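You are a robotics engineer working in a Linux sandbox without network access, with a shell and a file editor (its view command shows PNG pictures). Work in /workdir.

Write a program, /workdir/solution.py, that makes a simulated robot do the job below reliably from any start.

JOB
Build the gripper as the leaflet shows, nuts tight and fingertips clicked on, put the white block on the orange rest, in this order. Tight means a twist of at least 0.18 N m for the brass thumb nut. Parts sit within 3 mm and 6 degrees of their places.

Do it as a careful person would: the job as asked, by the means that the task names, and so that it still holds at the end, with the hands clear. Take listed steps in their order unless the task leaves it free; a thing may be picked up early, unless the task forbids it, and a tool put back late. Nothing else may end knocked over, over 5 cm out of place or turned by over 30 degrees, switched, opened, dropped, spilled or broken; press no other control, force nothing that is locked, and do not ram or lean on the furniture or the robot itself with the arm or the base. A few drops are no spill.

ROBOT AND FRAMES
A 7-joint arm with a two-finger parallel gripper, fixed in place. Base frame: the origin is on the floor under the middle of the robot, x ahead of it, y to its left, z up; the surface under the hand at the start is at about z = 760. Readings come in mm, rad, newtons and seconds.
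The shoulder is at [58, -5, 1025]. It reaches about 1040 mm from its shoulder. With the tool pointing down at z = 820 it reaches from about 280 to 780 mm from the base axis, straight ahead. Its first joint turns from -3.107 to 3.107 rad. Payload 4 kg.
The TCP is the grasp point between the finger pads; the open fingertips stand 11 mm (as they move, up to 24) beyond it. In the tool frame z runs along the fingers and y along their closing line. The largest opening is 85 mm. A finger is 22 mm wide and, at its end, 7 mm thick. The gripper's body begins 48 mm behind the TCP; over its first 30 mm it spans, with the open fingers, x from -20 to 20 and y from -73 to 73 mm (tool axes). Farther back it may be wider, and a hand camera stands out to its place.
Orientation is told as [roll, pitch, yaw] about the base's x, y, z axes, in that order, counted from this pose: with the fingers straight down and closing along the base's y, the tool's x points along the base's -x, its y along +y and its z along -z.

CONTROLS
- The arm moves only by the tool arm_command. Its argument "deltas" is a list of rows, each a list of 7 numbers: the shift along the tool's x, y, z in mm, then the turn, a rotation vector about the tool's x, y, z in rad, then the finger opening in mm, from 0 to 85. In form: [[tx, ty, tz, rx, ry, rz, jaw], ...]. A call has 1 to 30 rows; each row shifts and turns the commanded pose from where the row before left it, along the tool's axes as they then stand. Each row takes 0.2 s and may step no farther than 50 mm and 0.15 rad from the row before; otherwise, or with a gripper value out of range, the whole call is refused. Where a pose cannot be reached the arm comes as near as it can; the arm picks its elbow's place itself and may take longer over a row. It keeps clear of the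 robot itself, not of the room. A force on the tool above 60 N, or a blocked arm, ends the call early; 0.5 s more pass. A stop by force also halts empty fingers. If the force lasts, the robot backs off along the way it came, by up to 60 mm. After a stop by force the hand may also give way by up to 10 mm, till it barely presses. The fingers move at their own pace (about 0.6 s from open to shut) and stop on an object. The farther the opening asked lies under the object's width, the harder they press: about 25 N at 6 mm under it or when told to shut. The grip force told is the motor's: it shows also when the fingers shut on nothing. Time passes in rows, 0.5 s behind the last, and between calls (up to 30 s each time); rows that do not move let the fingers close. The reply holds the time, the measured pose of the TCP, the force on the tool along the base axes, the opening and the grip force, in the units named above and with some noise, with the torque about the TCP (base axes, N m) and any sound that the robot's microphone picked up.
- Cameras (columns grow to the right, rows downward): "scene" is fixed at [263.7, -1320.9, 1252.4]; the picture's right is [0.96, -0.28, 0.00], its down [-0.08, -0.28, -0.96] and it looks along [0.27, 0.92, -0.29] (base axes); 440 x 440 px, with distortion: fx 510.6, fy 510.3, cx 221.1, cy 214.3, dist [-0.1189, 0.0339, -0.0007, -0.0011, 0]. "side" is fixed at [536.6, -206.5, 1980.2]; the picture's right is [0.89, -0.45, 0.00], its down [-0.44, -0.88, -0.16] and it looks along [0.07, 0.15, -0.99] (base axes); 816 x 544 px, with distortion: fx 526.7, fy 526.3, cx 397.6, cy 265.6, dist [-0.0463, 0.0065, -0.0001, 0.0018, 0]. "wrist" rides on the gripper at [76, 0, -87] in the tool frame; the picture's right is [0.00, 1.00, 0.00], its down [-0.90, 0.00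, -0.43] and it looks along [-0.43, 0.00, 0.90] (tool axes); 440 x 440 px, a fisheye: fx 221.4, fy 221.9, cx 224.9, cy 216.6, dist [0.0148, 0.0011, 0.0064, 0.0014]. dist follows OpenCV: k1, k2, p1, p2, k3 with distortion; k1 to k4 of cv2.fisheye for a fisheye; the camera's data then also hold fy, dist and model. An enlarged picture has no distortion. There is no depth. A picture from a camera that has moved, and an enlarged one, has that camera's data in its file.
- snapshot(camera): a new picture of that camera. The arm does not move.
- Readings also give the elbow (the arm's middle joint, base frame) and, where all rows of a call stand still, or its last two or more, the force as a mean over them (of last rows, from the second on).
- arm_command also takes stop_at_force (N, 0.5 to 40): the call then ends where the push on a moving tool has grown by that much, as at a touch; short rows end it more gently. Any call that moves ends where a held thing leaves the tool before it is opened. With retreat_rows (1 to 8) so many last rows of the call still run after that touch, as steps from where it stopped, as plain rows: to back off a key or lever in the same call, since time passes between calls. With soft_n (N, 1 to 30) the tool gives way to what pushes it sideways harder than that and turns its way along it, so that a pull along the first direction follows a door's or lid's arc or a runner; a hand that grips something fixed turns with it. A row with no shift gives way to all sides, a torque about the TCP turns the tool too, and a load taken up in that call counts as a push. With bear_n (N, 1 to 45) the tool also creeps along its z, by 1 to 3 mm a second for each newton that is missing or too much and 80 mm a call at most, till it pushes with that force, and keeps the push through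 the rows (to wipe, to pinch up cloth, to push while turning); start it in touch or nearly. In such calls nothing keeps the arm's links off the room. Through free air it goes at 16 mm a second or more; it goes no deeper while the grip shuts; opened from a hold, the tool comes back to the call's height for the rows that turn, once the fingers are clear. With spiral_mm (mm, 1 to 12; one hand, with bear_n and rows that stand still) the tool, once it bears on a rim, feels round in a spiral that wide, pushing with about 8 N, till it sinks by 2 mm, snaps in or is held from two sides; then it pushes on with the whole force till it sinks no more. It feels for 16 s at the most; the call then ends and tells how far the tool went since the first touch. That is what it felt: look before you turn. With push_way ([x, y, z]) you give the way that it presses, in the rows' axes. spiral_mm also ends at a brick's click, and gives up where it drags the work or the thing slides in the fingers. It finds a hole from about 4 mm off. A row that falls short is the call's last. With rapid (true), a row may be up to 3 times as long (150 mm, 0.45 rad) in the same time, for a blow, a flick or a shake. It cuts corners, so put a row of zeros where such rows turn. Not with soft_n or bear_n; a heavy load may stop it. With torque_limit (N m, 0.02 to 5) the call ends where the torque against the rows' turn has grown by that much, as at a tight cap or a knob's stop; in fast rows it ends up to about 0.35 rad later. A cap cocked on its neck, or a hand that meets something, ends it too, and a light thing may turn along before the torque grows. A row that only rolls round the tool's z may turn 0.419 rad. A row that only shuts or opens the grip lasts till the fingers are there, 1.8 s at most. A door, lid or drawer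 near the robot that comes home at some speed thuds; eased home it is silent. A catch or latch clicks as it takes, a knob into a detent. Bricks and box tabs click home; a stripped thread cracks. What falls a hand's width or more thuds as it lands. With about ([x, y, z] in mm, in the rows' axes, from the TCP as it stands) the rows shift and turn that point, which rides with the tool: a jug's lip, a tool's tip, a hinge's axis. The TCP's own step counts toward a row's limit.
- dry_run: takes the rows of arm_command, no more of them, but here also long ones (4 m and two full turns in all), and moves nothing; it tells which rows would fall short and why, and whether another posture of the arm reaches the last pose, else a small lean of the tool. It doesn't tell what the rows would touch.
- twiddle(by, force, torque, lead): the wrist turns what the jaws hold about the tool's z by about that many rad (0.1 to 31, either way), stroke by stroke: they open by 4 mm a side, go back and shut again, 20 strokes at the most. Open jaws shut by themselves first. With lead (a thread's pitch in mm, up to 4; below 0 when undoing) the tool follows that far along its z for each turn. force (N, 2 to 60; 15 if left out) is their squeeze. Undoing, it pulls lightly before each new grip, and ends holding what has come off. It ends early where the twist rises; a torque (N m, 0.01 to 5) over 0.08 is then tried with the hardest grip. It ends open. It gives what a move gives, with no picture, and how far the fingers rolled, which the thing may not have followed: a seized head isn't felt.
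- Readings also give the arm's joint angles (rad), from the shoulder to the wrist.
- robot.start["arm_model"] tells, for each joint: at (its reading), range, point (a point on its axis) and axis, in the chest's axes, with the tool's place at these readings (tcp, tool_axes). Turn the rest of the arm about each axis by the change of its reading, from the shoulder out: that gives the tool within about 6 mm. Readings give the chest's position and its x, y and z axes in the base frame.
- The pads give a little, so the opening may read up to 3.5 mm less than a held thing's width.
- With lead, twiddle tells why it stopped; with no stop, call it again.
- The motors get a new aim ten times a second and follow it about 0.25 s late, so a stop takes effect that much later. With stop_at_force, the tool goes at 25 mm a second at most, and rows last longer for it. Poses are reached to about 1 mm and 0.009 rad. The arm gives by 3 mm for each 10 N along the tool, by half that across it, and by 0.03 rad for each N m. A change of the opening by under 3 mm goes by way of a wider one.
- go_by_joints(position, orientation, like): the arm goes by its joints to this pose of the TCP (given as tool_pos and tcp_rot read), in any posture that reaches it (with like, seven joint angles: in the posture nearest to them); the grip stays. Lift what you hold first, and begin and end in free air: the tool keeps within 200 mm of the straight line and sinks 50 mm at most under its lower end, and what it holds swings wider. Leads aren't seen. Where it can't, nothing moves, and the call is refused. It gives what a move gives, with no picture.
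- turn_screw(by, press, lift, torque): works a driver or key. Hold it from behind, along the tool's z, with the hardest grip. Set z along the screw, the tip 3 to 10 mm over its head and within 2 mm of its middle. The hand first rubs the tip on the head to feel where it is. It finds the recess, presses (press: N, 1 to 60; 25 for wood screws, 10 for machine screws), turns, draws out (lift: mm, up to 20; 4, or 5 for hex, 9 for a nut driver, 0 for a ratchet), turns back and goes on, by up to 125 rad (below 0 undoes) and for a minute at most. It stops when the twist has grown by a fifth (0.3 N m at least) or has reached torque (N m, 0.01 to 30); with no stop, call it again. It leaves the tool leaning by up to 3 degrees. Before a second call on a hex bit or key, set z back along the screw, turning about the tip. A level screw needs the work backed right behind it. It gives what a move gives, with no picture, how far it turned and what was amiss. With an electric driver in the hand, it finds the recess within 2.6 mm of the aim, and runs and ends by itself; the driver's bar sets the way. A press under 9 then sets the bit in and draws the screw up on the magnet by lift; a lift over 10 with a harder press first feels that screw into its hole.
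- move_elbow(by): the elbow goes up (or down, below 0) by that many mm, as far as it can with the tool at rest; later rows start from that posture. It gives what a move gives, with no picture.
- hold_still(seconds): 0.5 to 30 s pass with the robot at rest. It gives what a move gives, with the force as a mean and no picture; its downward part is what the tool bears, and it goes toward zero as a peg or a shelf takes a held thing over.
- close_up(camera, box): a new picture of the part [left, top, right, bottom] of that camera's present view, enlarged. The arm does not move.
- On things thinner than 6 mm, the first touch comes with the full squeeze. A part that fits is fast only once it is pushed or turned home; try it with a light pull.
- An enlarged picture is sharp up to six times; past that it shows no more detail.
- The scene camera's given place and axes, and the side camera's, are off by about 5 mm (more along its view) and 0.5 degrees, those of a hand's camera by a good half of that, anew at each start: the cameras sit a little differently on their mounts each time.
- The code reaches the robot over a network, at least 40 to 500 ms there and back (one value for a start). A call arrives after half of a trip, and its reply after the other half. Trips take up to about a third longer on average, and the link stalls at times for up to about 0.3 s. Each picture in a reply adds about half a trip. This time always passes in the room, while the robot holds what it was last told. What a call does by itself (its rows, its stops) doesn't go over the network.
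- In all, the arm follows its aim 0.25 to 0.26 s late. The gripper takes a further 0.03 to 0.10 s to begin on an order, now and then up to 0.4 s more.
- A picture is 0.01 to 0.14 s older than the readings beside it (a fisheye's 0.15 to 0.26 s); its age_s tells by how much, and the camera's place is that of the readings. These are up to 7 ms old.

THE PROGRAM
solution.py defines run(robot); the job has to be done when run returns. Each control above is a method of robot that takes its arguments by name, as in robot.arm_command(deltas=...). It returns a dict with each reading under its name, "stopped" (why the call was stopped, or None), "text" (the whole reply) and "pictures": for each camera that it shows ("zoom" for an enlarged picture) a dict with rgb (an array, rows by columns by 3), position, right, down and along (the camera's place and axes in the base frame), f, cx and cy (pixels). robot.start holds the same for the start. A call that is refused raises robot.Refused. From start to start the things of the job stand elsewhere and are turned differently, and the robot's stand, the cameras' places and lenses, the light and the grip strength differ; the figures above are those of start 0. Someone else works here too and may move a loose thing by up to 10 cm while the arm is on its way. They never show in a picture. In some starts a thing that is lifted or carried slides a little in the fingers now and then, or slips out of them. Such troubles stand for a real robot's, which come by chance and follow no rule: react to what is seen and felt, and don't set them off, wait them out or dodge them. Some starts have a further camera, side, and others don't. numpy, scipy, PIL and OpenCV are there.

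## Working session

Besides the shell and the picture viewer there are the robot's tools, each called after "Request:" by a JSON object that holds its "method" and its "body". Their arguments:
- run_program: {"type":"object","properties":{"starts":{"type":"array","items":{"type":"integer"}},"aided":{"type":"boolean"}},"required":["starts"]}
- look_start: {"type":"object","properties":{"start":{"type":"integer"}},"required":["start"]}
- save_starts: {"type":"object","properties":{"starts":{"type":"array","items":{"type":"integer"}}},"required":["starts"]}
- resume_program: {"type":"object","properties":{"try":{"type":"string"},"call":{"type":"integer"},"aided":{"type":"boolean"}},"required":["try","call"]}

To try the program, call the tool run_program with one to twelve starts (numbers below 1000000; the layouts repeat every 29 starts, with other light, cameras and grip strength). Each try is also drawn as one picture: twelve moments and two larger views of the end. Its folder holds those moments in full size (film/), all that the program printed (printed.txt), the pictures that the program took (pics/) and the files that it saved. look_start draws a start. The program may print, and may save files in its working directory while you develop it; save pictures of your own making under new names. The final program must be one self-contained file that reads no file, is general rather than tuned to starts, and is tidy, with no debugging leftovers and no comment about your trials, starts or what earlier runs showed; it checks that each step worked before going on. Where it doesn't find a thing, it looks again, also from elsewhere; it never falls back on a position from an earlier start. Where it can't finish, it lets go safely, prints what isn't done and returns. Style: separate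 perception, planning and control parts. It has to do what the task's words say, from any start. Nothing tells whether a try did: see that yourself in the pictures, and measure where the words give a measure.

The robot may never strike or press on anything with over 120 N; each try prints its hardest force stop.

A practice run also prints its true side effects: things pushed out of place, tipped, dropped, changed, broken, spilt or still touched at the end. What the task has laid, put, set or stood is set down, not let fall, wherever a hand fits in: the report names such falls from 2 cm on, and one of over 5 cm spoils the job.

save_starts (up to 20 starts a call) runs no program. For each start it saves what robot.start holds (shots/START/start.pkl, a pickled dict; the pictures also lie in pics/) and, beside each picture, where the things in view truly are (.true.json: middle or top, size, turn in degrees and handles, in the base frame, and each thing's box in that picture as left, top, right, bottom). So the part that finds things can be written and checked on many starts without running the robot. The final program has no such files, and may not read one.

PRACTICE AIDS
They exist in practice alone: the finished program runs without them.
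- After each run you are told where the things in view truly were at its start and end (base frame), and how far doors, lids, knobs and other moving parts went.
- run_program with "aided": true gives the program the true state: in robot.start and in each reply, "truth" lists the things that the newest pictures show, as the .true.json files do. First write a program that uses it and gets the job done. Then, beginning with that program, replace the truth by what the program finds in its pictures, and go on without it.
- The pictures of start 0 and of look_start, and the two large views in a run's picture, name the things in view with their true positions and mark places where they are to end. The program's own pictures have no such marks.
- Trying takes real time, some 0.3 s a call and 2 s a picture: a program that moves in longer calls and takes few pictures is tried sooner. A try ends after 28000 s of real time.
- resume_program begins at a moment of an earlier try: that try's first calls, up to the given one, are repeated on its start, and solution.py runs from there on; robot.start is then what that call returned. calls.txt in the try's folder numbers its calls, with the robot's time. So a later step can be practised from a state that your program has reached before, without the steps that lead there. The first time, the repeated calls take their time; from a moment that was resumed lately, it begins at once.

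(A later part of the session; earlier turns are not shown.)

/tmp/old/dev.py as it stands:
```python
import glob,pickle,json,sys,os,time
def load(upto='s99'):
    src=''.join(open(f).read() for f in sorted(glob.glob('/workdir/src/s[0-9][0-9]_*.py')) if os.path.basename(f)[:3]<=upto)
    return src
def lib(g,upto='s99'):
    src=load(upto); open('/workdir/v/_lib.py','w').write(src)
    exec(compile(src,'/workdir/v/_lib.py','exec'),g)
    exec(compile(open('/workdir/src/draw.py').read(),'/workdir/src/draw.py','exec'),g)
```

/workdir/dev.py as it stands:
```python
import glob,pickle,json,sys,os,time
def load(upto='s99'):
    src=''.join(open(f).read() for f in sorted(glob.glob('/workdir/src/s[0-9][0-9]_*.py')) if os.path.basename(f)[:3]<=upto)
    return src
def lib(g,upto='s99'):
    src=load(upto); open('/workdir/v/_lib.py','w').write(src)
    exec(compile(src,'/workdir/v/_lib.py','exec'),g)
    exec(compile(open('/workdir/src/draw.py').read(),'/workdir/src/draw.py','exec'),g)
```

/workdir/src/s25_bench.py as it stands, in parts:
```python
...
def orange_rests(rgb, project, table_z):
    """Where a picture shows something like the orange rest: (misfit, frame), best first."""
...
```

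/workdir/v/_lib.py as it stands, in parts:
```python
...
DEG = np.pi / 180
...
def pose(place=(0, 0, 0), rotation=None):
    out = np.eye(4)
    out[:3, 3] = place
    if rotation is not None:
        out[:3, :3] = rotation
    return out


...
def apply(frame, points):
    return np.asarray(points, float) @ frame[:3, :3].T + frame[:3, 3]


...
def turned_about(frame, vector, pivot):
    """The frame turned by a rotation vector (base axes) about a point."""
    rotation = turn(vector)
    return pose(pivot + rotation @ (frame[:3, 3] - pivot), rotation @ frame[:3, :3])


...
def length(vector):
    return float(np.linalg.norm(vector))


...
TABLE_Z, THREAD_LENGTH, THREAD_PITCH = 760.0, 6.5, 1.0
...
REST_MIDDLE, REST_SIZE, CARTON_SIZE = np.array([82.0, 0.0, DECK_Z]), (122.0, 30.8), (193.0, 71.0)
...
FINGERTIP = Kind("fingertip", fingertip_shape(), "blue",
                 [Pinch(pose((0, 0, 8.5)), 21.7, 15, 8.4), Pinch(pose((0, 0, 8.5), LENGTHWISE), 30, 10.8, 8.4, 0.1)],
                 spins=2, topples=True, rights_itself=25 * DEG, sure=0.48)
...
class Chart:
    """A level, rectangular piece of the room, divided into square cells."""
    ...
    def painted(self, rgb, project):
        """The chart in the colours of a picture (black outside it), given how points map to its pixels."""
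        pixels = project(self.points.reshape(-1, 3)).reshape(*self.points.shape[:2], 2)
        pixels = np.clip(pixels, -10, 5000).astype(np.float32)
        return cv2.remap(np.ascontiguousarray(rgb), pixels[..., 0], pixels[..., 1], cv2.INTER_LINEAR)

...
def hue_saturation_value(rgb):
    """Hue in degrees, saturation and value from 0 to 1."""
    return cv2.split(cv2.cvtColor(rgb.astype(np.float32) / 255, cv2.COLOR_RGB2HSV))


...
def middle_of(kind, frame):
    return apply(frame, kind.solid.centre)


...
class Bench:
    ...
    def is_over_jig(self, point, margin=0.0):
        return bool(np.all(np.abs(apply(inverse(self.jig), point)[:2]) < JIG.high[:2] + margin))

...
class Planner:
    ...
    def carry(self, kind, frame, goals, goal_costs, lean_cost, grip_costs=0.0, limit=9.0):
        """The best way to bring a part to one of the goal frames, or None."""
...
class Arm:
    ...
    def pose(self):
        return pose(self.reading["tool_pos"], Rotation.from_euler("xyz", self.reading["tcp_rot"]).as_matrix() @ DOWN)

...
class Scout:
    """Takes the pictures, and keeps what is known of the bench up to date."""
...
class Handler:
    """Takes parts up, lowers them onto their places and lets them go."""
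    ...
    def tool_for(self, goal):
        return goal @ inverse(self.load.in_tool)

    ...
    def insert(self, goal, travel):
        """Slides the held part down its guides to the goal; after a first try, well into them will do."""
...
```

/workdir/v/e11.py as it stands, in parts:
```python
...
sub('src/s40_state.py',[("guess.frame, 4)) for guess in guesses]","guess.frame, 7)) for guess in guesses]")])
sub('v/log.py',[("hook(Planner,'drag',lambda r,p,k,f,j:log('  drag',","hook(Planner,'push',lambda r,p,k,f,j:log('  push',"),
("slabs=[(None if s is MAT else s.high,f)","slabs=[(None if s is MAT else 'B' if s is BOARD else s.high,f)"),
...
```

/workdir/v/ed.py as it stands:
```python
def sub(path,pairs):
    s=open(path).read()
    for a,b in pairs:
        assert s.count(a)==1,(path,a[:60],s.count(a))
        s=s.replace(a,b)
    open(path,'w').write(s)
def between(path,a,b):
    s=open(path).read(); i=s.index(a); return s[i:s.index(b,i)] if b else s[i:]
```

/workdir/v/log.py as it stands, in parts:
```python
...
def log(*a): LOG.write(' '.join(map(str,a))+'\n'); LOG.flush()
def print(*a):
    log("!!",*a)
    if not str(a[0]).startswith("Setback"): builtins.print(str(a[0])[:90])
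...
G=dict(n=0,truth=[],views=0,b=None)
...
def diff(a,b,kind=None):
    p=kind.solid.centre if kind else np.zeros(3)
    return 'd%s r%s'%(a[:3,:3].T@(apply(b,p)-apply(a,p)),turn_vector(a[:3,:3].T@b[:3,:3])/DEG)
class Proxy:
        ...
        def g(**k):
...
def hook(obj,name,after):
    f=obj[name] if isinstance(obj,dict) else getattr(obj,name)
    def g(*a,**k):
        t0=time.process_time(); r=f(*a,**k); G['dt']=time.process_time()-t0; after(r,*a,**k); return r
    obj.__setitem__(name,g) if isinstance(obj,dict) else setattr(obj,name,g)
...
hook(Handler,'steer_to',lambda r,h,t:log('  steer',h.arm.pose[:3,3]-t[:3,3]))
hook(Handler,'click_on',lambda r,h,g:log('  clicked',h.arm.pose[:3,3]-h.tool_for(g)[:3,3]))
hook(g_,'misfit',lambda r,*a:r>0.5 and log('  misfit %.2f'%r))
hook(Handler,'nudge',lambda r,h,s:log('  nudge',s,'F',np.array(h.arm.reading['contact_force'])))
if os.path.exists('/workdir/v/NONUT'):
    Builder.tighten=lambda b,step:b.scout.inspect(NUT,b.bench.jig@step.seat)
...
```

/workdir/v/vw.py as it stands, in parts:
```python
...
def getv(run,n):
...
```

```bash
cd /workdir; cat src/s70_arm.py; cat src/s40_state.py
```

```text
# ======================================================================================
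# Control: the arm and its camera
# ======================================================================================

class Setback(Exception):
    """A step did not work out; the caller may try it another way."""

    tries_used = 1


class Impasse(Setback):
    """A whole search did not bring a part to light, or a way to take it."""

    tries_used = 4


class Unreachable(Setback):
    """The arm refused a move."""


class Arm:
    """Moves the tool, and keeps track of the pose that it was last told to take."""

    def __init__(self, robot):
        self.robot, self.reading = robot, robot.start
        self.reach = Reach(robot.start)
        self.aim, self.jaw, self.heard, self.last_stop = self.pose, WIDEST, "", ""

    @property
    def pose(self):
        return pose(self.reading["tool_pos"], Rotation.from_euler("xyz", self.reading["tcp_rot"]).as_matrix() @ DOWN)

    @property
    def width(self):
        return self.reading["width"]

    @property
    def joints(self):
        return np.array(self.reading["joint angles"], float)

    @property
    def is_gripping(self):
        return self.reading["grip_force"] > 3.5 and self.width > 2

    def mean_force(self):
        reply = self.call("arm_command", deltas=self.still_rows(2))
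        return np.array(reply.get("mean force", reply["contact_force"]), float)

    def call(self, control, **arguments):
        try:
            self.reading = getattr(self.robot, control)(**arguments)
        except self.robot.Refused as refusal:
            raise Unreachable(f"the arm refused a move ({refusal})") from refusal
        self.heard += self.reading.get("heard", "")
        return self.reading

    def rows(self, path, step=45.0, angle_step=0.14):
        rows, here = [], self.aim
        for goal in path:
            shift, spin = goal[:3, 3] - here[:3, 3], turn_vector(here[:3, :3].T @ goal[:3, :3])
            count = int(max(length(shift) / step, length(spin) / angle_step)) + 1
            for done in range(count):
                axes = here[:3, :3] @ turn(spin * done / count)
                rows.append([*map(float, np.r_[axes.T @ shift, spin] / count), float(self.jaw)])
            here = goal
        return rows

    def still_rows(self, count):
        return [[0.0] * 6 + [float(self.jaw)]] * count

    def follow(self, path, step=45.0, pause=0, **options):
        """Goes along the poses; tells whether it came to their end."""
        rows = self.rows(path, step) + self.still_rows(pause)
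        for first in range(0, len(rows), 30):
            reply = self.call("arm_command", deltas=rows[first:first + 30], **options)
            if reply["stopped"] or any("out of reach" in key for key in reply):
                start, self.last_stop = self.aim, reply["stopped"] or "a pose is out of reach"
                self.rest()
                if "as much as was asked" in self.last_stop:
                    self.aim = nearest_on_path([start, *path], self.aim[:3, 3])
                return False
        self.aim = path[-1]
        return True

    def move(self, path, step=45.0, pause=0):
        if not self.follow(path, step, pause):
            raise Setback(f"a move ended early ({self.last_stop.rstrip('.; ')})")

    def rest(self):
        """Lets the arm come to rest, and counts further moves from where it then stands."""
        self.call("hold_still", seconds=0.5)
        self.aim = self.pose

    def set_jaw(self, opening):
        self.jaw = float(np.clip(opening, 0, WIDEST))
        self.call("arm_command", deltas=self.still_rows(1))

    def twiddle(self, twist):
        """Turns a nut on for a while, and ends open. Tells whether it took the twist, and how far it may have sunk."""
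        reply = self.call("twiddle", by=31, force=15, torque=twist, lead=THREAD_PITCH)
        self.jaw = self.width
        self.rest()
        turns = reply.get("fingers rolled", 0.0) / (2 * np.pi)
        return "rose to the torque" in (reply["stopped"] or ""), turns * THREAD_PITCH

    def go_by_joints(self, goal):
        angles = Rotation.from_matrix(goal[:3, :3] @ DOWN).as_euler("xyz")
        reply = self.call("go_by_joints", position=goal[:3, 3].tolist(), orientation=angles.tolist(),
                          like=self.reach.joints(goal).tolist())
        self.aim = goal
        if reply["stopped"]:
            self.rest()
            raise Setback("the arm was stopped on its way")

    def swing_to(self, goal):
        """Goes through free air into the posture with the elbow up: by the joints, or else pose by pose."""
        try:
            self.go_by_joints(goal)
        except Unreachable:
            if not self.follow([*self.reach.sweep(self.joints, goal)[1:-1], goal]):
                raise
            with suppress(Unreachable):
                self.go_by_joints(goal)


class Camera:
    """The hand camera."""

    def __init__(self, arm):
        self.arm, self.lens = arm, arm.robot.start["pictures"]["wrist"]
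        self.mount = np.eye(4)
        self._seats = [inverse(arm.pose) @ camera_pose(self.lens)]

    @property
    def seat(self):
        """The camera's told pose in the tool's frame, averaged over all readings."""
        seats = np.array(self._seats)
        return pose(seats[:, :3, 3].mean(0), Rotation.from_matrix(seats[:, :3, :3]).mean().as_matrix())

    def zoom(self, target, radius, blockers=()):
        """An enlarged picture of a ball round the target."""
        local = apply(inverse(self.arm.pose @ self.seat @ self.mount), target)
        ring = local + np.array(circle(0, 0, radius)) @ axes_along(local, X)[:, :2].T
        slopes = ring[:, :2] / np.maximum(ring[:, 2:], 0.3 * length(local))
        middle, half = (slopes.max(0) + slopes.min(0)) / 2, max(np.ptp(slopes, axis=0).max() / 2, 0.16)
        window = np.c_[middle + rectangle(-half, half, -half, half), np.ones(4)]
        corners = lens_pixels(self.lens, apply(camera_pose(self.lens), window))
        size = np.array(self.lens["rgb"].shape[1::-1])
        low = np.clip([corners[[0, 3], 0].max(), corners[:2, 1].max()], 0, size - 40)
        high = np.clip([corners[1:3, 0].min(), corners[2:, 1].min()], low + 40, size)
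        reply = self.arm.robot.close_up(camera="wrist", box=np.rint(np.r_[low, high]).astype(int).tolist())
        self.arm.heard += reply.get("heard", "")
        view = View(reply["pictures"]["zoom"], self.mount, blockers)
        view.coarsen(target, 0.3)
        self._seats.append(inverse(self.arm.pose) @ view.told)
        view.tool = view.told @ inverse(self.seat)
        view.blockers.append((hand_shape(int(round(self.arm.width))), view.tool))
        return view


class Bench:
    """What is known of the work place: the jig, what is seated on it, and the loose parts as last seen."""

    # The strip along the table's edge, in the jig's frame, in which loose parts are looked for.
    WORK_AREA = np.array([(-640, -330), (640, 290)])

    def __init__(self):
        self.ground, self.jig = Ground(TABLE_Z), None
        self.seated, self.glimpsed, self.examined, self.felt, self.tumbled = [], [], [], [], set()

    def assembly(self):
        """The jig and the seated parts, as (solid, frame)."""
        return ([] if self.jig is None else [(JIG, self.jig)]) + [(part.kind.solid, part.frame) for part in self.seated]

    def things(self, but=None):
        loose = [(part.kind.solid, part.frame) for part in self.glimpsed + self.examined if part is not but]
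        return self.assembly() + loose + self.felt

    def cartons(self):
        return [(solid, frame) for solid, frame in self.ground.slabs if solid not in (MAT, BOARD)]

    def is_over_jig(self, point, margin=0.0):
        return bool(np.all(np.abs(apply(inverse(self.jig), point)[:2]) < JIG.high[:2] + margin))

    def is_in_work_area(self, points, margin=0.0):
        places = apply(inverse(self.jig), points)[..., :2]
        return np.all((places > self.WORK_AREA[0] - margin) & (places < self.WORK_AREA[1] + margin), axis=-1)

    def is_possible(self, part):
        """Whether a sighting lies in the work area, and takes no room that the jig or a seated part has."""
        skin = apply(part.frame, part.kind.solid.skin) + 3 * Z
        on_seat = [other for other in self.seated if other.kind.colour == part.kind.colour
                   and length(middle_of(other.kind, other.frame) - middle_of(part.kind, part.frame)) < 7]
        taken = np.any([solid.contains(apply(inverse(frame), skin)) for solid, frame in self.assembly()], axis=0)
        return self.is_in_work_area(middle_of(part.kind, part.frame)) and not on_seat and taken.mean() < 0.2

    def ground_under(self, part):
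        """What a part lies on: on the jig, that may be at any height."""
        if self.is_over_jig(middle_of(part.kind, part.frame), 5):
            return Ground(apply(part.frame, part.kind.solid.corners)[:, 2].min(), prop=40.0)
        return self.ground

    def has(self, kind):
        """Whether a loose part of a kind has been seen closely."""
        return any(part.kind is kind for part in self.examined)

    def unseated_kinds(self):
        return list(dict.fromkeys(step.kind for step in STEPS[len(self.seated):]))

    def move_jig(self, jig):
        """Notes a new pose of the jig, with all that is seated on it."""
        self.seated = [part._replace(frame=jig @ inverse(self.jig) @ part.frame) for part in self.seated]
        self.jig = jig

    def forget(self, part):
        self.glimpsed = [other for other in self.glimpsed if other is not part]
        self.examined = [other for other in self.examined if other is not part]

    def note_glimpses(self, sightings):
        candidates = distinct(self.glimpsed + list(filter(self.is_possible, sightings)), self.unseated_kinds()[0])
        self.glimpsed = [part for part in candidates if not any(overlap(part, other) for other in self.examined)]

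    def note_examined(self, part):
        """Notes a part that was seen closely in place of what it overlaps, unless that was seen much more clearly."""
        if not any(other.grade > part.grade + 0.2 and overlap(part, other) for other in self.examined):
            for other in self.glimpsed + self.examined:
                if overlap(part, other):
                    self.forget(other)
            self.examined.append(part)

    def note_touch(self, tool, opening):
        """Notes that something unseen stands under one of the open fingers."""
        for side, pad in zip((1, -1), apply(tool, box_lattice(hand_boxes(opening)[:2]))):
            x, y, _ = apply(tool, (0, side * (opening / 2 + PATCH.high[0]), tip_reach(opening)))
            self.felt.append((PATCH, flat_pose(x, y, pad[:, 2].min() - 1.5 - PATCH.high[2], heading(tool[:3, 1]))))

    def neighbours(self, part, within):
        """What has only been glimpsed, next to a part or on the jig."""
        tree = cKDTree(apply(part.frame, part.kind.solid.corners)[:, :2])
        return [other for other in self.glimpsed if self.is_over_jig(middle_of(other.kind, other.frame))
                or tree.query(apply(other.frame, other.kind.solid.skin)[::10, :2])[0].min() < within]

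    def open_ground(self, scan):
        """The cells of a scan in which neither the jig nor a carton shows."""
        mask = np.ones(scan.known.shape, np.uint8)
        for solid, frame in self.assembly() + self.cartons():
            cells = scan.flattened(apply(frame, solid.corners))
            cv2.fillConvexPoly(mask, cv2.convexHull(np.clip(cells, -3000, 3000).astype(np.int32)), 0)
        return mask > 0


def find_on_jig(views, kind, bench):
    """Sightings of a part that lies on the jig at any of its levels, as all of the pictures bear them out."""
    guesses = []
    for view in views:
        scan = Scan(view, view.ground_point(bench.jig[2, 3] + PLATE_Z), 190)
        scan.explain(bench.assembly())
        for level, prop in ((BASE_Z, 40.0), (PLATE_Z, 25.0), (DECK_Z - 4, 12.0)):
            ground = Ground(bench.jig[2, 3] + level, prop)
            guesses += distinct(find_parts(scan, [kind], ground, ~bench.open_ground(scan), [kind]))
    sightings = [judged(views, kind, fit_pose(views, kind.solid, guess.frame, 7)) for guess in guesses]
    return distinct(sighting for sighting in sightings if sighting.grade > 0.28 and bench.is_possible(sighting))
```

```bash
cd /workdir; grep -n "def orange_rests" -A42 src/*.py | cut -d- -f3- | head -60; grep -n "def find_jig_again" -A32 src/*.py | cut -d- -f3-; ls -t v/*.py | head -8
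```

```text
src/s25_bench.py:65:def orange_rests(rgb, project, table_z):
    """Where a picture shows something like the orange rest: (misfit, frame), best first."""
    chart = Chart(flat_pose(300, 0, table_z + DECK_Z), 550, 850, 2.0)
    hue, saturation, value = hue_saturation_value(chart.painted(rgb, project))
    found = []
    for least_saturation in (0.55, 0.35):
        orange = (hue > 10) & (hue < 45) & (saturation > least_saturation) & (value > 0.45)
        for frame, long_side, short_side, fill in chart.rectangles(orange):
            misfit = abs(long_side - REST_SIZE[0]) / 20 + abs(short_side - REST_SIZE[1]) / 14 + max(0, 0.8 - fill) * 5
            if misfit < 2:
                found.append((misfit + 0.55 - least_saturation, frame))
    return sorted(found, key=lambda entry: entry[0])


def level_springs(hold_height):
    """Springs for fit_pose that keep a thing level, and maybe at its height."""
    return np.diag([0, 0, 1e5 if hold_height else 0, 1e9, 1e9, 0])


def fit_jig_roughly(views, rest):
    """The jig's pose and its support, from where the orange rest seems to be."""
    fits = []
    for yaw in (0, np.pi):
        guess = rest @ flat_pose(0, 0, 0, yaw) @ pose(-REST_MIDDLE)
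        for offset in ((0, 0, 0), (12, 0, 0), (-12, 0, 0), (0, 12, 0), (0, -12, 0)):
            frame = fit_pose(views, JIG, guess @ pose(offset), 12, springs=level_springs(False), rounds=12)
            fits.append((support(views, JIG, frame), frame))
            if fits[-1][0] > 0.45:
                return fits[-1]
    return max(fits, key=lambda fit: fit[0])


def find_jig_again(view, jig):
    """The jig's pose in a wide picture if it has clearly moved by more than 2 mm, or else None."""
    guesses = [jig] + [fit_jig_roughly([view], rest)[1]
                       for _, rest in orange_rests(view.rgb, view.project, jig[2, 3])[:2]]
    frames = [fit_pose([view], JIG, shifted(guess, Z * (jig - guess)[2, 3]), 5, springs=level_springs(True))
              for guess in guesses]
    best = max(frames, key=partial(support, [view], JIG))
    moved = np.linalg.norm(apply(best, JIG.corners) - apply(jig, JIG.corners), axis=1).max()
    return best if moved > 2 and support([view], JIG, best) > max(support([view], JIG, jig) + 0.1, 0.25) else None


src/s25_bench.py:97:def find_jig_again(view, jig):
    """The jig's pose in a wide picture if it has clearly moved by more than 2 mm, or else None."""
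    guesses = [jig] + [fit_jig_roughly([view], rest)[1]
                       for _, rest in orange_rests(view.rgb, view.project, jig[2, 3])[:2]]
    frames = [fit_pose([view], JIG, shifted(guess, Z * (jig - guess)[2, 3]), 5, springs=level_springs(True))
              for guess in guesses]
    best = max(frames, key=partial(support, [view], JIG))
    moved = np.linalg.norm(apply(best, JIG.corners) - apply(jig, JIG.corners), axis=1).max()
    return best if moved > 2 and support([view], JIG, best) > max(support([view], JIG, jig) + 0.1, 0.25) else None


def guess_mount(views, jig):
    """A first guess of the camera's true seat on the hand, and of the jig's pose, from where each picture has it."""
    rows, shifts = [0.05 * np.eye(6)[3:]], [np.zeros(3)]
    for view in views:
        view.frame = view.told
        fits = [fit_pose([view], JIG, shifted(jig, offset), 9, springs=np.diag([0, 0, 0, 1e9, 1e9, 1e7]), rounds=12)
                for offset in (0 * X, 7 * X, -7 * X, 7 * Y, -7 * Y)]
        best = max(fits, key=partial(support, [view], JIG))
        trust = support([view], JIG, best) ** 2
        rows.append(trust * np.c_[np.eye(3), -view.told[:3, :3]])
        shifts.append(trust * (best[:3, 3] - jig[:3, 3]))
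    step = np.linalg.lstsq(np.vstack(rows), np.concatenate(shifts), rcond=None)[0]
    return pose(step[3:]), shifted(jig, step[:3])


def calibrate(views, mount, jig, hold_height):
    """Fits the camera's true seat on the hand, and the jig's pose, to pictures from several sides."""
    springs = np.diag(np.r_[np.diag(level_springs(hold_height)), [2.0] * 3, [5e5] * 3])
    for reach in (14, 12, 10, 8, 6, 5, 4, 3, 2.5, 2, 2, 2):
        rows, offsets, weights = [], [], []
        for view in views:
            view.frame = view.told @ mount
v/_lib.py
v/q11.py
v/q10.py
v/q9.py
v/q8.py
v/q7.py
v/q6.py
v/q5.py
```

```bash
cd /workdir; cat v/q11.py; cat v/q10.py; cat v/vw.py | head -40
```

```text
from vw import *
for b,n in (('032_start117',153),('032_start117',157),('030_start39',199)):
    v=getv(b,n); J=v.S['jig']; v.blockers.clear(); j=find_jig_again(v,J)
    print(b,n,apply(inverse(J),v.ground_point(800)),len(orange_rests(v.rgb,v.project,J[2,3])),None if j is None else (j[:3,3],heading(j[:3,0])/DEG,support([v],JIG,j)),support([v],JIG,J))
b='032_start116'
for ns in (range(11,20),range(23,32)):
  for n in (8,25,38,50):
    if n not in range(ns[0]-3,ns[-1]): continue
    v=getv(b,n); B=getv(b,20).B; B.glimpsed=[]; scan=Scan(v,v.ground_point(B.ground.table_z+12),250)
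    B.note_glimpses(find_parts(scan,[k for k in B.unseated_kinds() if k is not BLOCK],B.ground,B.open_ground(scan)&B.is_in_work_area(scan.chart.points,20),()))
    print(n,[(x.kind.name[-6:],round(float(x.grade),2)) for x in B.glimpsed])
vs=[getv(b,n) for n in (74,75)]; s2=identify(vs,[SERVO],np.array([429,505,789.]),vs[0].B.ground,[SERVO]); print(s2.grade,angle_between(s2.frame[:3,2],Z)/DEG)
from vw import *
import time
runs=sorted(glob.glob('runs/03[012]*')); sup=[]
for r in runs[int(sys.argv[1])::2]:
    b=os.path.basename(r); cnt=0
    for f in sorted(glob.glob(r+'/vw/*.pkl'),key=lambda f:-int(os.path.basename(f)[:-4])):
        z=pickle.load(open(f,'rb')); S=z['state']
        if S['jig'] is None or z['told'][2,3]<1080: continue
        n=int(os.path.basename(f)[:-4]); v=getv(b,n)
        if length((v.ground_point(800)-S['jig'][:3,3])[:2])>110: continue
        v.blockers.clear(); t=time.time(); j=find_jig_again(v,S['jig']); s=support([v],JIG,S['jig']); sup.append((len(S['seated']),s)); cnt+=1
        if j is not None: print(b,n,'seated',len(S['seated']),'old %.2f new %.2f'%(s,support([v],JIG,j)),j[:3,3],'%.1f'%(heading(j[:3,0])/DEG),'was',S['jig'][:3,3],'%.1fs'%(time.time()-t),flush=True)
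        elif cnt==1:
            rng=np.random.default_rng(n); out=[]
            for d,a in ((3,1),(8,3),(25,8),(80,25)):
                w=rng.uniform(0,6.3); wrong=S['jig']@flat_pose(d*np.cos(w),d*np.sin(w),0,a*DEG*rng.uniform(-1,1)); j=find_jig_again(v,wrong)
                out.append('None' if j is None else '%.1f'%np.linalg.norm(apply(j,JIG.corners)-apply(S['jig'],JIG.corners),axis=1).max())
            print('  ',b,n,len(S['seated']),'%.2f'%s,out,flush=True)
        if cnt>=3: break
print(len(sup),np.array(sup)[:,1].min())
import dev; from dev import *; dev.lib(globals())
np.set_printoptions(precision=1,suppress=True,linewidth=200)
KN={k.name:k for k in KINDS}
def getv(run,n):
    run=glob.glob('/workdir/runs/'+run+'*')[0] if not os.path.isdir('/workdir/runs/'+run) else '/workdir/runs/'+run
    z=pickle.load(open('%s/vw/%d.pkl'%(run,n),'rb')); S=z['state']; t=z['told']
    B=Bench(); d=lambda l:[Sighting(KN[s[0]],*s[1:]) for s in l]
    B.jig=S['jig']; B.ground.table_z=S['tz']; B.ground.slabs=[(MAT if h is None else BOARD if isinstance(h,str) else slab_shape(2*h[0],2*h[1],h[2]),f) for h,f in S['slabs']]
    B.seated,B.glimpsed,B.examined=d(S['seated']),d(S['glimpsed']),d(S['examined'])
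    v=View(dict(rgb=cv2.imdecode(z['jpg'],1),f=z['f'],cx=z['cx'],cy=z['cy'],position=t[:3,3],right=t[:3,0],down=t[:3,1],along=t[:3,2]),z['mount'],B.assembly()+B.cartons())
    v.tool=z['tool']; v.blockers.append((hand_shape(int(round(z['width']))),v.tool)); v.B=B; v.S=S; v.truth=z['truth']; v.n=n
    return v
if __name__=='__main__':
    ims=[]; k=float(os.environ.get('K',1))
    for a in sys.argv[2:]:
        run,n=(a.split(':') if ':' in a else (sys.argv[1],a)); n=n.rstrip('r'); v=getv(run,int(n)); B=v.B
        items=[(p.kind.solid,p.frame) for p in B.glimpsed+B.examined]
        if v.S['load']: items.append((KN[v.S['load'][0]].solid,v.tool@v.S['load'][1]))
        elif B.jig is not None and len(B.seated)<len(STEPS) and length((v.tool[:3,3]-B.jig[:3,3])[:2])<170: items.append((STEPS[len(B.seated)].kind.solid,B.jig@STEPS[len(B.seated)].seat))
        im=overlay(v,[] if a.endswith('r') else items,k=1); s=480*k/max(im.shape[:2]); ims.append(label(cv2.resize(im,None,fx=s,fy=s,interpolation=cv2.INTER_AREA),a))
    sheet(ims,min(len(ims),int(os.environ.get('N',3))),'v/a.png')
```

```bash
cd /workdir; cat > v/q12.py <<'EOF'
from vw import *
v=getv('030_start39',199); J=v.S['jig']
chart = Chart(J@pose(REST_MIDDLE), 40, 60, 4.0)
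h,s,val=hue_saturation_value(chart.painted(v.rgb, v.project))
np.set_printoptions(precision=2)
print(h.shape); print(h[::3,::3].round()); print(s[::3,::3]); print(val[::3,::3])
EOF
./py v/q12.py
```

```text
(31, 21)
[[231. 227. 235. 227. 225. 224. 219.]
 [226. 230. 233. 229. 223. 221. 221.]
 [205. 205. 205. 234. 231. 229. 227.]
 [204. 205. 205. 255. 253. 240. 230.]
 [ 28.  25.  25.  33.  36.  38.  39.]
 [ 28.  26.  29.  35.  38.  38.  40.]
 [ 20.  17.  20.  33.  38.  39.  39.]
 [204. 204. 207. 229. 228. 225. 223.]
 [204. 204. 206. 217. 225. 222. 222.]
 [220. 221. 221. 222. 222. 222. 219.]
 [218. 221. 220. 219. 222. 217. 220.]]
[[0.11 0.11 0.1  0.08 0.12 0.1  0.11]
 [0.11 0.11 0.08 0.09 0.1  0.1  0.11]
 [0.52 0.52 0.51 0.08 0.09 0.1  0.08]
 [0.51 0.51 0.5  0.08 0.07 0.08 0.08]
 [0.55 0.59 0.56 0.38 0.35 0.33 0.31]
 [0.5  0.55 0.48 0.35 0.32 0.32 0.31]
 [0.67 0.73 0.76 0.39 0.32 0.31 0.3 ]
 [0.49 0.49 0.52 0.09 0.1  0.1  0.11]
 [0.49 0.48 0.5  0.12 0.1  0.1  0.1 ]
 [0.1  0.1  0.1  0.1  0.1  0.1  0.09]
 [0.1  0.1  0.11 0.1  0.1  0.09 0.1 ]]
[[0.51 0.52 0.44 0.45 0.52 0.57 0.63]
 [0.47 0.43 0.42 0.5  0.58 0.63 0.68]
 [1.   1.   1.   0.49 0.58 0.64 0.65]
 [1.   1.   1.   0.41 0.49 0.54 0.59]
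 [0.96 0.96 0.95 0.96 0.96 0.96 0.96]
 [0.96 0.96 0.96 0.96 0.96 0.96 0.96]
 [0.84 0.64 0.79 0.96 0.96 0.96 0.96]
 [1.   1.   0.99 0.66 0.76 0.76 0.76]
 [1.   1.   0.99 0.73 0.77 0.77 0.77]
 [0.71 0.71 0.73 0.77 0.77 0.78 0.78]
 [0.73 0.73 0.76 0.8  0.81 0.8  0.82]]
```

```bash
cd /workdir; ls shots | tr '\n' ' '; sed -i 's/for least_saturation in (0.55, 0.35):/for least_saturation in (0.55, 0.35, 0.22):/' src/s25_bench.py; cat > v/q13.py <<'EOF'
from vw import *
import json
for r in sorted(glob.glob('runs/03[012]*')):
    b=os.path.basename(r); v=getv(b,1); J=getv(b,20).S['jig']; R=apply(J,REST_MIDDLE)
    print(b,[(round(float(m),2),int(length((f[:3,3]-R)[:2]))) for m,f in orange_rests(v.rgb,v.project,TABLE_Z)[:4]])
v=getv('030_start39',199); J=v.S['jig'];R=apply(J,REST_MIDDLE); print([(round(float(m),2),int(length((f[:3,3]-R)[:2]))) for m,f in orange_rests(v.rgb,v.project,TABLE_Z)[:4]])
for d in sorted(glob.glob('shots/*'),key=lambda d:int(d.split('/')[1])):
    S=pickle.load(open(d+'/start.pkl','rb'))
    T=[t for f in glob.glob(d+'/**/*.true.json',recursive=True) for t in (lambda j:j if isinstance(j,list) else j.get('things',[]))(json.load(open(f))) if 'rest' in t['name'] or 'jig' in t['name']]
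    rests=sorted([e for p in S['pictures'].values() for e in orange_rests(p['rgb'],partial(lens_pixels,p),TABLE_Z)],key=lambda e:e[0])[:4]
    c=np.array(T[0].get('centre',T[0].get('top'))) if T else np.zeros(3)
    print(d,T and T[0]['name'],[(round(float(m),2),int(length((f[:3,3]-c)[:2]))) for m,f in rests])
EOF
./py v/q13.py
```

```text
0 1 10 11 12 13 14 15 16 17 18 19 2 20 21 22 23 24 25 26 27 28 3 4 5 6 7 8 9 030_start33 [(0.33, 2), (0.6, 3), (0.83, 3)]
030_start35 [(0.19, 4), (0.53, 5), (0.66, 5)]
030_start37 [(1.0, 3), (1.35, 4)]
030_start39 [(0.33, 2), (1.15, 2)]
030_start40 [(0.09, 4), (0.39, 4), (0.66, 3)]
030_start41 [(0.43, 5), (0.73, 5), (0.94, 5)]
030_start42 [(0.33, 1), (0.53, 1), (0.66, 1)]
030_start43 [(0.43, 4), (0.84, 4)]
030_start44 [(0.34, 3), (0.43, 2), (0.56, 2)]
030_start45 [(0.63, 5), (0.8, 4)]
030_start46 [(0.23, 2), (0.6, 1), (0.79, 1)]
030_start47 [(0.37, 2), (0.66, 2), (0.81, 2)]
031_start100 [(0.29, 2), (0.56, 1), (1.55, 8)]
031_start101 [(0.53, 1), (0.66, 1), (0.95, 1)]
031_start102 [(1.37, 4)]
031_start103 [(0.17, 2), (0.58, 3), (0.77, 3)]
031_start104 [(0.06, 1), (0.61, 0), (0.79, 0)]
031_start105 [(0.6, 2), (0.63, 2), (0.88, 2)]
031_start106 [(0.98, 7), (1.41, 7)]
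031_start107 [(0.19, 2), (0.63, 3), (0.76, 3)]
031_start108 [(0.19, 1), (0.39, 1), (0.52, 1)]
031_start109 [(1.01, 4)]
031_start110 [(0.09, 6), (0.39, 6), (0.52, 6)]
031_start111 [(0.21, 3), (0.59, 3), (0.79, 3)]
032_start112 [(0.16, 3), (0.43, 3), (0.56, 3)]
032_start113 [(0.2, 5), (0.45, 5), (0.6, 5)]
032_start114 [(0.19, 5), (0.87, 8), (1.13, 8), (2.18, 204)]
032_start115 [(0.46, 2), (0.62, 2)]
032_start116 [(0.33, 2), (0.63, 2), (0.89, 2)]
032_start117 [(0.16, 1), (0.53, 1), (0.8, 2)]
032_start118 [(0.55, 1), (0.75, 1)]
032_start119 [(0.36, 4), (0.7, 4), (0.93, 4)]
032_start120 [(0.23, 1), (0.53, 1), (0.75, 0)]
032_start121 [(0.34, 2), (0.48, 2), (0.61, 2)]
032_start122 [(0.29, 3), (0.42, 3)]
032_start123 [(0.09, 4), (0.43, 5), (0.66, 5)]
[(0.74, 0), (1.78, 207)]
shots/0 gripper jig [(0.29, 91), (0.4, 81), (0.53, 106), (0.67, 82)]
shots/1 gripper jig [(0.16, 83), (0.67, 83), (0.9, 82), (1.69, 66)]
shots/2 gripper jig [(0.22, 88), (0.23, 81), (0.7, 94), (0.72, 87)]
shots/3 gripper jig [(0.13, 79), (0.24, 84), (0.55, 83), (0.79, 79)]
shots/4 gripper jig [(0.09, 86), (0.36, 83), (0.57, 84), (0.67, 85)]
shots/5 gripper jig [(0.44, 79), (0.44, 84), (0.8, 104), (0.91, 86)]
shots/6 gripper jig [(0.16, 99), (1.24, 83), (1.5, 82), (1.56, 95)]
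shots/7 gripper jig [(0.19, 79), (0.43, 76), (0.57, 76), (0.77, 80)]
shots/8 gripper jig [(0.36, 81), (0.89, 78), (0.94, 81), (1.09, 761)]
shots/9 gripper jig [(0.2, 83), (0.4, 77), (0.72, 83), (0.75, 78)]
shots/10 gripper jig [(0.24, 79), (0.37, 118), (0.68, 73), (0.7, 77)]
shots/11 gripper jig [(0.35, 79), (0.67, 83), (0.8, 83), (0.91, 80)]
shots/12 gripper jig [(0.29, 84), (0.64, 90), (0.77, 84), (1.1, 102)]
shots/13 gripper jig [(0.06, 94), (0.29, 84), (0.76, 99), (0.91, 84)]
shots/14 gripper jig [(0.1, 92), (0.19, 85), (0.66, 84), (0.77, 90)]
shots/15 gripper jig [(0.23, 80), (0.36, 75), (0.73, 83), (0.74, 77)]
shots/16 gripper jig [(0.21, 84), (0.47, 78), (0.75, 83), (0.96, 80)]
shots/17 gripper jig [(0.65, 75), (0.91, 77), (0.99, 75), (1.43, 75)]
shots/18 gripper jig [(0.13, 73), (0.36, 53), (0.58, 82), (1.0, 71)]
shots/19 gripper jig [(0.25, 86), (0.35, 78), (0.66, 85), (0.84, 85)]
shots/20 gripper jig [(0.19, 82), (0.47, 86), (0.77, 81), (0.81, 84)]
shots/21 gripper jig [(0.5, 77), (0.67, 77), (0.9, 78), (0.94, 67)]
shots/22 gripper jig [(0.33, 79), (0.74, 80), (0.77, 80), (0.96, 80)]
shots/23 gripper jig [(0.53, 85), (0.8, 85), (1.16, 87), (2.13, 88)]
shots/24 gripper jig [(0.06, 83), (0.75, 81), (1.06, 80), (1.2, 71)]
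shots/25 gripper jig [(0.43, 78), (0.64, 79), (0.71, 82), (0.82, 78)]
shots/26 gripper jig [(0.4, 85), (0.58, 83), (0.91, 84), (0.94, 83)]
shots/27 gripper jig [(0.19, 76), (0.77, 75), (1.0, 76), (1.36, 68)]
shots/28 gripper jig [(0.2, 77), (0.57, 85), (0.95, 78), (0.96, 83)]
```

```bash
cd /workdir; python - <<'EOF'
import sys
sys.path.insert(0,'/workdir/v')
from ed import *
sub('v/log.py',[("hook(Handler,'click_on',lambda r,h,g:log('  clicked',h.arm.pose[:3,3]-h.tool_for(g)[:3,3]))",
"""hook(Handler,'click_on',lambda r,h,g:log('  clicked',r,h.arm.pose[:3,3]-g[:3,3],'F',np.array(h.arm.reading['contact_force'])))
hook(Handler,'press_home',lambda r,h,g:log('  press_home',r))
hook(Handler,'lift_off',lambda r,h,*a:log('  lift_off ok',np.array(h.arm.reading['contact_force'])))
hook(g_,'find_jig_again',lambda r,v,j:log('  jig_again v%d'%v.n,None if r is None else diff(j,r)))
if os.path.exists('/workdir/v/TIPERR'):
    _inh=Scout.in_hand; RNG2=np.random.default_rng(); ERR={}; _take=Handler.take; TAKES={}
    def take(h,part,carry):
        _take(h,part,carry); k=len(h.bench.seated)
        if part.kind is FINGERTIP and h.bench.is_over_jig(carry.end.frame[:3,3]): TAKES[k]=TAKES.get(k,0)+1; G['true_load']=None
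    Handler.take=take
    def in_hand(s,load):
        k=len(s.bench.seated)
        if load.kind is not FINGERTIP or TAKES.get(k)!=1: return _inh(s,load)
        true=_inh(s,G['true_load'] or load); G['true_load']=true
        e=ERR.setdefault(k,RNG2.choice([-1,1])*RNG2.uniform(7,13)*DEG); log('  TIPERR %.0f'%(e/DEG))
        return true._replace(opening=load.opening,in_tool=turned_about(true.in_tool,Y*e,middle_of(FINGERTIP,true.in_tool)))
    Scout.in_hand=in_hand""")])
EOF
mv v/NONUT.off v/NONUT; touch v/TIPERR; ./mk v/log.py
```

```text
2895 solution.py
```

Request:
{"method": "run_program", "body": {"starts": [30,31,32,48,49,50], "aided": true}}

```text
start 30: the program ran to its end; ended at 1703 s after 843 calls; force stops 0; side effects: none; picture: runs/033_start30/film.png
truly, at the start (base frame, mm): gripper jig middle [465.0, 40.0, 802.0], turned -90.0 degrees; gripper servo middle [380.0, 522.0, 783.0], turned 126.0 degrees; gear arm middle [498.0, 242.0, 780.0], turned 74.0 degrees; finger link middle [316.0, 506.0, 770.0], turned 53.0 degrees; gripper finger middle [506.0, -227.0, 778.0], turned -88.0 degrees; nylon spacer middle [406.0, -242.0, 780.0], turned 20.0 degrees; gear arm middle [353.0, 318.0, 780.0], turned 36.0 degrees; finger link middle [397.0, 415.0, 780.0], turned 138.0 degrees; gripper finger middle [363.0, -327.0, 778.0], turned -8.0 degrees; nylon spacer middle [303.0, -406.0, 770.0], turned 75.0 degrees; gear cover middle [435.0, -434.0, 773.0], turned 86.0 degrees; fingertip middle [529.0, -404.0, 778.0], turned 82.0 degrees; brass thumb nut middle [348.0, 26.0, 767.0], turned 10.0 degrees; fingertip middle [455.0, -202.0, 778.0], turned 87.0 degrees; brass thumb nut middle [459.0, 511.0, 767.0], turned 179.0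 degrees; white block middle [695.0, 179.0, 883.0]
truly, at the end (base frame, mm): gripper jig middle [465.0, 40.0, 802.0], turned -90.0 degrees; gripper servo middle [483.0, 122.0, 797.0], turned -89.0 degrees; gear arm middle [495.0, 95.0, 822.0], turned -51.0 degrees; finger link middle [492.0, 59.0, 823.0], turned -51.0 degrees; gripper finger middle [506.0, 21.0, 829.0], turned -90.0 degrees; nylon spacer middle [427.0, 161.0, 810.0], turned -144.0 degrees; gear arm middle [436.0, 96.0, 823.0], turned -129.0 degrees; finger link middle [439.0, 59.0, 823.0], turned -129.0 degrees; gripper finger middle [424.0, 22.0, 829.0], turned -91.0 degrees; nylon spacer middle [502.0, 160.0, 810.0], turned -161.0 degrees; gear cover middle [466.0, 122.0, 824.0], turned -90.0 degrees; fingertip middle [436.0, -17.0, 837.0], turned -90.0 degrees; brass thumb nut middle [428.0, 161.0, 842.0], turned -130.0 degrees; fingertip middle [494.0, -18.0, 837.0], turned 90.0 degrees; brass thumb nut middle [502.0, 161.0, 842.0], turned -16.0 degrees; white block middle [465.0, -43.0, 836.0]
The gripper is built and the block is on its rest.

start 31: the program ran to its end; ended at 1210 s after 642 calls; force stops 0; side effects: none; picture: runs/033_start31/film.png
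truly, at the start (base frame, mm): gripper jig middle [394.0, 45.0, 802.0], turned -106.0 degrees; gripper servo middle [500.0, 363.0, 793.0], turned 174.0 degrees; gear arm middle [449.0, 526.0, 770.0], turned 21.0 degrees; finger link middle [547.0, 495.0, 770.0], turned 117.0 degrees; gripper finger middle [497.0, -211.0, 778.0], turned -90.0 degrees; nylon spacer middle [397.0, -463.0, 770.0], turned -53.0 degrees; gear arm middle [537.0, 286.0, 780.0], turned -40.0 degrees; finger link middle [436.0, 306.0, 780.0], turned 51.0 degrees; gripper finger middle [423.0, -211.0, 778.0], turned -90.0 degrees; nylon spacer middle [445.0, -432.0, 770.0], turned 67.0 degrees; gear cover middle [378.0, -332.0, 774.0], turned 90.0 degrees; fingertip middle [525.0, -398.0, 778.0], turned 137.0 degrees; brass thumb nut middle [545.0, 407.0, 771.0], turned 111.0 degrees; fingertip middle [540.0, -97.0, 769.0], turned 86.0 degrees; brass thumb nut middle [315.0, 269.0, 771.0], turned 48.0 degrees; white block middle [708.0, 186.0, 883.0]
truly, at the end (base frame, mm): gripper jig middle [394.0, 45.0, 802.0], turned -106.0 degrees; gripper servo middle [434.0, 120.0, 797.0], turned -106.0 degrees; gear arm middle [438.0, 91.0, 822.0], turned -65.0 degrees; finger link middle [374.0, 72.0, 823.0], turned -146.0 degrees; gripper finger middle [429.0, 17.0, 829.0], turned -106.0 degrees; nylon spacer middle [463.0, 152.0, 810.0], turned 167.0 degrees; gear arm middle [381.0, 107.0, 823.0], turned -146.0 degrees; finger link middle [425.0, 57.0, 823.0], turned -65.0 degrees; gripper finger middle [350.0, 39.0, 829.0], turned -106.0 degrees; nylon spacer middle [392.0, 172.0, 810.0], turned 142.0 degrees; gear cover middle [417.0, 124.0, 824.0], turned -106.0 degrees; fingertip middle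 [351.0, -1.0, 837.0], turned -106.0 degrees; brass thumb nut middle [463.0, 151.0, 842.0], turned -137.0 degrees; fingertip middle [407.0, -17.0, 837.0], turned 74.0 degrees; brass thumb nut middle [392.0, 171.0, 842.0], turned -179.0 degrees; white block middle [373.0, -34.0, 836.0]
The gripper is built and the block is on its rest.

start 32: the program ran to its end; ended at 1179 s after 685 calls; force stops 0; side effects: none; picture: runs/033_start32/film.png
truly, at the start (base frame, mm): gripper jig middle [425.0, 147.0, 802.0], turned -88.0 degrees; gripper servo middle [343.0, 630.0, 783.0], turned 65.0 degrees; gear arm middle [451.0, 397.0, 780.0], turned -51.0 degrees; finger link middle [485.0, 611.0, 770.0], turned 158.0 degrees; gripper finger middle [473.0, -202.0, 778.0], turned 101.0 degrees; nylon spacer middle [500.0, -318.0, 770.0], turned -30.0 degrees; gear arm middle [294.0, 332.0, 780.0], turned 92.0 degrees; finger link middle [402.0, 327.0, 780.0], turned -167.0 degrees; gripper finger middle [364.0, -55.0, 778.0], turned -177.0 degrees; nylon spacer middle [355.0, -343.0, 770.0], turned 20.0 degrees; gear cover middle [318.0, -205.0, 774.0], turned -66.0 degrees; fingertip middle [396.0, -341.0, 769.0], turned 143.0 degrees; brass thumb nut middle [290.0, 603.0, 769.0], turned -31.0 degrees; fingertip middle [306.0, 139.0, 769.0], turned 119.0 degrees; brass thumb nut middle [291.0, 515.0, 777.0], turned 72.0 degrees; white block middle [653.0, 282.0, 883.0]
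truly, at the end (base frame, mm): gripper jig middle [425.0, 147.0, 802.0], turned -88.0 degrees; gripper servo middle [439.0, 230.0, 797.0], turned -88.0 degrees; gear arm middle [453.0, 203.0, 822.0], turned -47.0 degrees; finger link middle [451.0, 168.0, 823.0], turned -47.0 degrees; gripper finger middle [466.0, 130.0, 829.0], turned -89.0 degrees; nylon spacer middle [383.0, 267.0, 810.0], turned 151.0 degrees; gear arm middle [393.0, 202.0, 823.0], turned -128.0 degrees; finger link middle [397.0, 166.0, 823.0], turned -128.0 degrees; gripper finger middle [384.0, 127.0, 829.0], turned -88.0 degrees; nylon spacer middle [457.0, 270.0, 810.0], turned 93.0 degrees; gear cover middle [421.0, 229.0, 824.0], turned -88.0 degrees; fingertip middle [455.0, 92.0, 838.0], turned -88.0 degrees; brass thumb nut middle [457.0, 269.0, 842.0], turned -125.0 degrees; fingertip middle [397.0, 89.0, 837.0], turned 92.0 degrees; brass thumb nut middle [383.0, 266.0, 842.0], turned -134.0 degrees; white block middle [428.0, 65.0, 836.0]
The gripper is built and the block is on its rest.

start 48: the program ran to its end; ended at 1476 s after 849 calls; force stops 0; side effects: none; picture: runs/033_start48/film.png
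truly, at the start (base frame, mm): gripper jig middle [466.0, 78.0, 802.0], turned -94.0 degrees; gripper servo middle [313.0, 445.0, 770.0], turned -63.0 degrees; gear arm middle [356.0, 568.0, 770.0], turned 107.0 degrees; finger link middle [468.0, 523.0, 780.0], turned 117.0 degrees; gripper finger middle [513.0, -242.0, 778.0], turned 58.0 degrees; nylon spacer middle [300.0, -250.0, 770.0], turned -141.0 degrees; gear arm middle [434.0, 349.0, 780.0], turned -90.0 degrees; finger link middle [506.0, 246.0, 766.0], turned 3.0 degrees; gripper finger middle [518.0, -376.0, 768.0], turned -178.0 degrees; nylon spacer middle [373.0, -401.0, 770.0], turned -110.0 degrees; gear cover middle [378.0, -282.0, 774.0], turned 90.0 degrees; fingertip middle [326.0, -53.0, 769.0], turned -176.0 degrees; brass thumb nut middle [342.0, 191.0, 767.0], turned 55.0 degrees; fingertip middle [360.0, -177.0, 778.0], turned -135.0 degrees; brass thumb nut middle [297.0, 336.0, 767.0], turned -33.0 degrees; white block middle [708.0, 227.0, 883.0]
truly, at the end (base frame, mm): gripper jig middle [466.0, 78.0, 802.0], turned -94.0 degrees; gripper servo middle [489.0, 160.0, 797.0], turned -94.0 degrees; gear arm middle [499.0, 132.0, 822.0], turned -55.0 degrees; finger link middle [494.0, 96.0, 823.0], turned -54.0 degrees; gripper finger middle [506.0, 57.0, 829.0], turned -92.0 degrees; nylon spacer middle [511.0, 197.0, 810.0], turned 121.0 degrees; gear arm middle [440.0, 136.0, 823.0], turned -134.0 degrees; finger link middle [440.0, 100.0, 823.0], turned -134.0 degrees; gripper finger middle [424.0, 63.0, 829.0], turned -94.0 degrees; nylon spacer middle [437.0, 201.0, 810.0], turned -108.0 degrees; gear cover middle [471.0, 160.0, 824.0], turned -94.0 degrees; fingertip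 middle [492.0, 19.0, 838.0], turned 87.0 degrees; brass thumb nut middle [510.0, 196.0, 842.0], turned 23.0 degrees; fingertip middle [433.0, 23.0, 837.0], turned -95.0 degrees; brass thumb nut middle [436.0, 201.0, 842.0], turned 89.0 degrees; white block middle [462.0, -4.0, 836.0]
The gripper is built and the block is on its rest.

start 49: the program ran to its end; ended at 1289 s after 667 calls; force stops 0; side effects: none; picture: runs/033_start49/film.png
truly, at the start (base frame, mm): gripper jig middle [560.0, 73.0, 802.0], turned -91.0 degrees; gripper servo middle [455.0, 271.0, 793.0], turned 174.0 degrees; gear arm middle [498.0, 588.0, 770.0], turned 163.0 degrees; finger link middle [412.0, 491.0, 778.0], turned -6.0 degrees; gripper finger middle [597.0, -161.0, 778.0], turned -90.0 degrees; nylon spacer middle [593.0, -387.0, 770.0], turned -173.0 degrees; gear arm middle [522.0, 288.0, 780.0], turned 110.0 degrees; finger link middle [636.0, 566.0, 766.0], turned -56.0 degrees; gripper finger middle [523.0, -161.0, 778.0], turned -90.0 degrees; nylon spacer middle [395.0, -238.0, 770.0], turned -178.0 degrees; gear cover middle [475.0, -393.0, 770.0], turned 156.0 degrees; fingertip middle [403.0, -98.0, 769.0], turned 24.0 degrees; brass thumb nut middle [444.0, 15.0, 767.0], turned 80.0 degrees; fingertip middle [516.0, -283.0, 778.0], turned -145.0 degrees; brass thumb nut middle [441.0, 160.0, 767.0], turned 125.0 degrees; white block middle [798.0, 210.0, 883.0]
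truly, at the end (base frame, mm): gripper jig middle [560.0, 73.0, 802.0], turned -91.0 degrees; gripper servo middle [580.0, 157.0, 797.0], turned -91.0 degrees; gear arm middle [591.0, 129.0, 822.0], turned -52.0 degrees; finger link middle [587.0, 93.0, 823.0], turned -51.0 degrees; gripper finger middle [601.0, 54.0, 829.0], turned -91.0 degrees; nylon spacer middle [525.0, 196.0, 810.0], turned 17.0 degrees; gear arm middle [531.0, 130.0, 823.0], turned -132.0 degrees; finger link middle [533.0, 94.0, 823.0], turned -132.0 degrees; gripper finger middle [518.0, 57.0, 829.0], turned -91.0 degrees; nylon spacer middle [599.0, 194.0, 810.0], turned -119.0 degrees; gear cover middle [562.0, 156.0, 824.0], turned -91.0 degrees; fingertip middle [529.0, 18.0, 837.0], turned 89.0 degrees; brass thumb nut middle [525.0, 195.0, 842.0], turned -68.0 degrees; fingertip middle [588.0, 15.0, 837.0], turned 89.0 degrees; brass thumb nut middle [599.0, 194.0, 842.0], turned 70.0 degrees; white block middle [558.0, -8.0, 836.0]
The gripper is built and the block is on its rest.

start 50: the program ran to its end; ended at 1335 s after 761 calls; force stops 0; side effects: none; picture: runs/033_start50/film.png
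truly, at the start (base frame, mm): gripper jig middle [465.0, 40.0, 802.0], turned -90.0 degrees; gripper servo middle [578.0, 266.0, 770.0], turned 63.0 degrees; gear arm middle [532.0, 473.0, 778.0], turned 40.0 degrees; finger link middle [301.0, 156.0, 770.0], turned -109.0 degrees; gripper finger middle [522.0, -247.0, 778.0], turned -80.0 degrees; nylon spacer middle [345.0, -244.0, 780.0], turned -123.0 degrees; gear arm middle [529.0, 360.0, 780.0], turned -5.0 degrees; finger link middle [390.0, 385.0, 780.0], turned -128.0 degrees; gripper finger middle [476.0, -478.0, 774.0], turned -106.0 degrees; nylon spacer middle [554.0, -356.0, 770.0], turned 93.0 degrees; gear cover middle [350.0, -373.0, 774.0], turned 34.0 degrees; fingertip middle [339.0, 69.0, 769.0], turned -62.0 degrees; brass thumb nut middle [342.0, -40.0, 767.0], turned -100.0 degrees; fingertip middle [445.0, -265.0, 778.0], turned -1.0 degrees; brass thumb nut middle [308.0, 538.0, 767.0], turned 153.0 degrees; white block middle [696.0, 182.0, 883.0]
truly, at the end (base frame, mm): gripper jig middle [465.0, 40.0, 802.0], turned -90.0 degrees; gripper servo middle [483.0, 124.0, 797.0], turned -90.0 degrees; gear arm middle [495.0, 97.0, 822.0], turned -50.0 degrees; finger link middle [492.0, 61.0, 823.0], turned -49.0 degrees; gripper finger middle [507.0, 23.0, 829.0], turned -90.0 degrees; nylon spacer middle [428.0, 162.0, 810.0], turned 35.0 degrees; gear arm middle [435.0, 96.0, 823.0], turned -130.0 degrees; finger link middle [438.0, 60.0, 823.0], turned -130.0 degrees; gripper finger middle [424.0, 23.0, 829.0], turned -90.0 degrees; nylon spacer middle [503.0, 161.0, 810.0], turned -179.0 degrees; gear cover middle [465.0, 123.0, 824.0], turned -90.0 degrees; fingertip middle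 [494.0, -16.0, 838.0], turned 90.0 degrees; brass thumb nut middle [502.0, 161.0, 842.0], turned 128.0 degrees; fingertip middle [436.0, -16.0, 838.0], turned 90.0 degrees; brass thumb nut middle [428.0, 161.0, 842.0], turned -47.0 degrees; white block middle [464.0, -41.0, 836.0]
The gripper is built and the block is on its rest.
```

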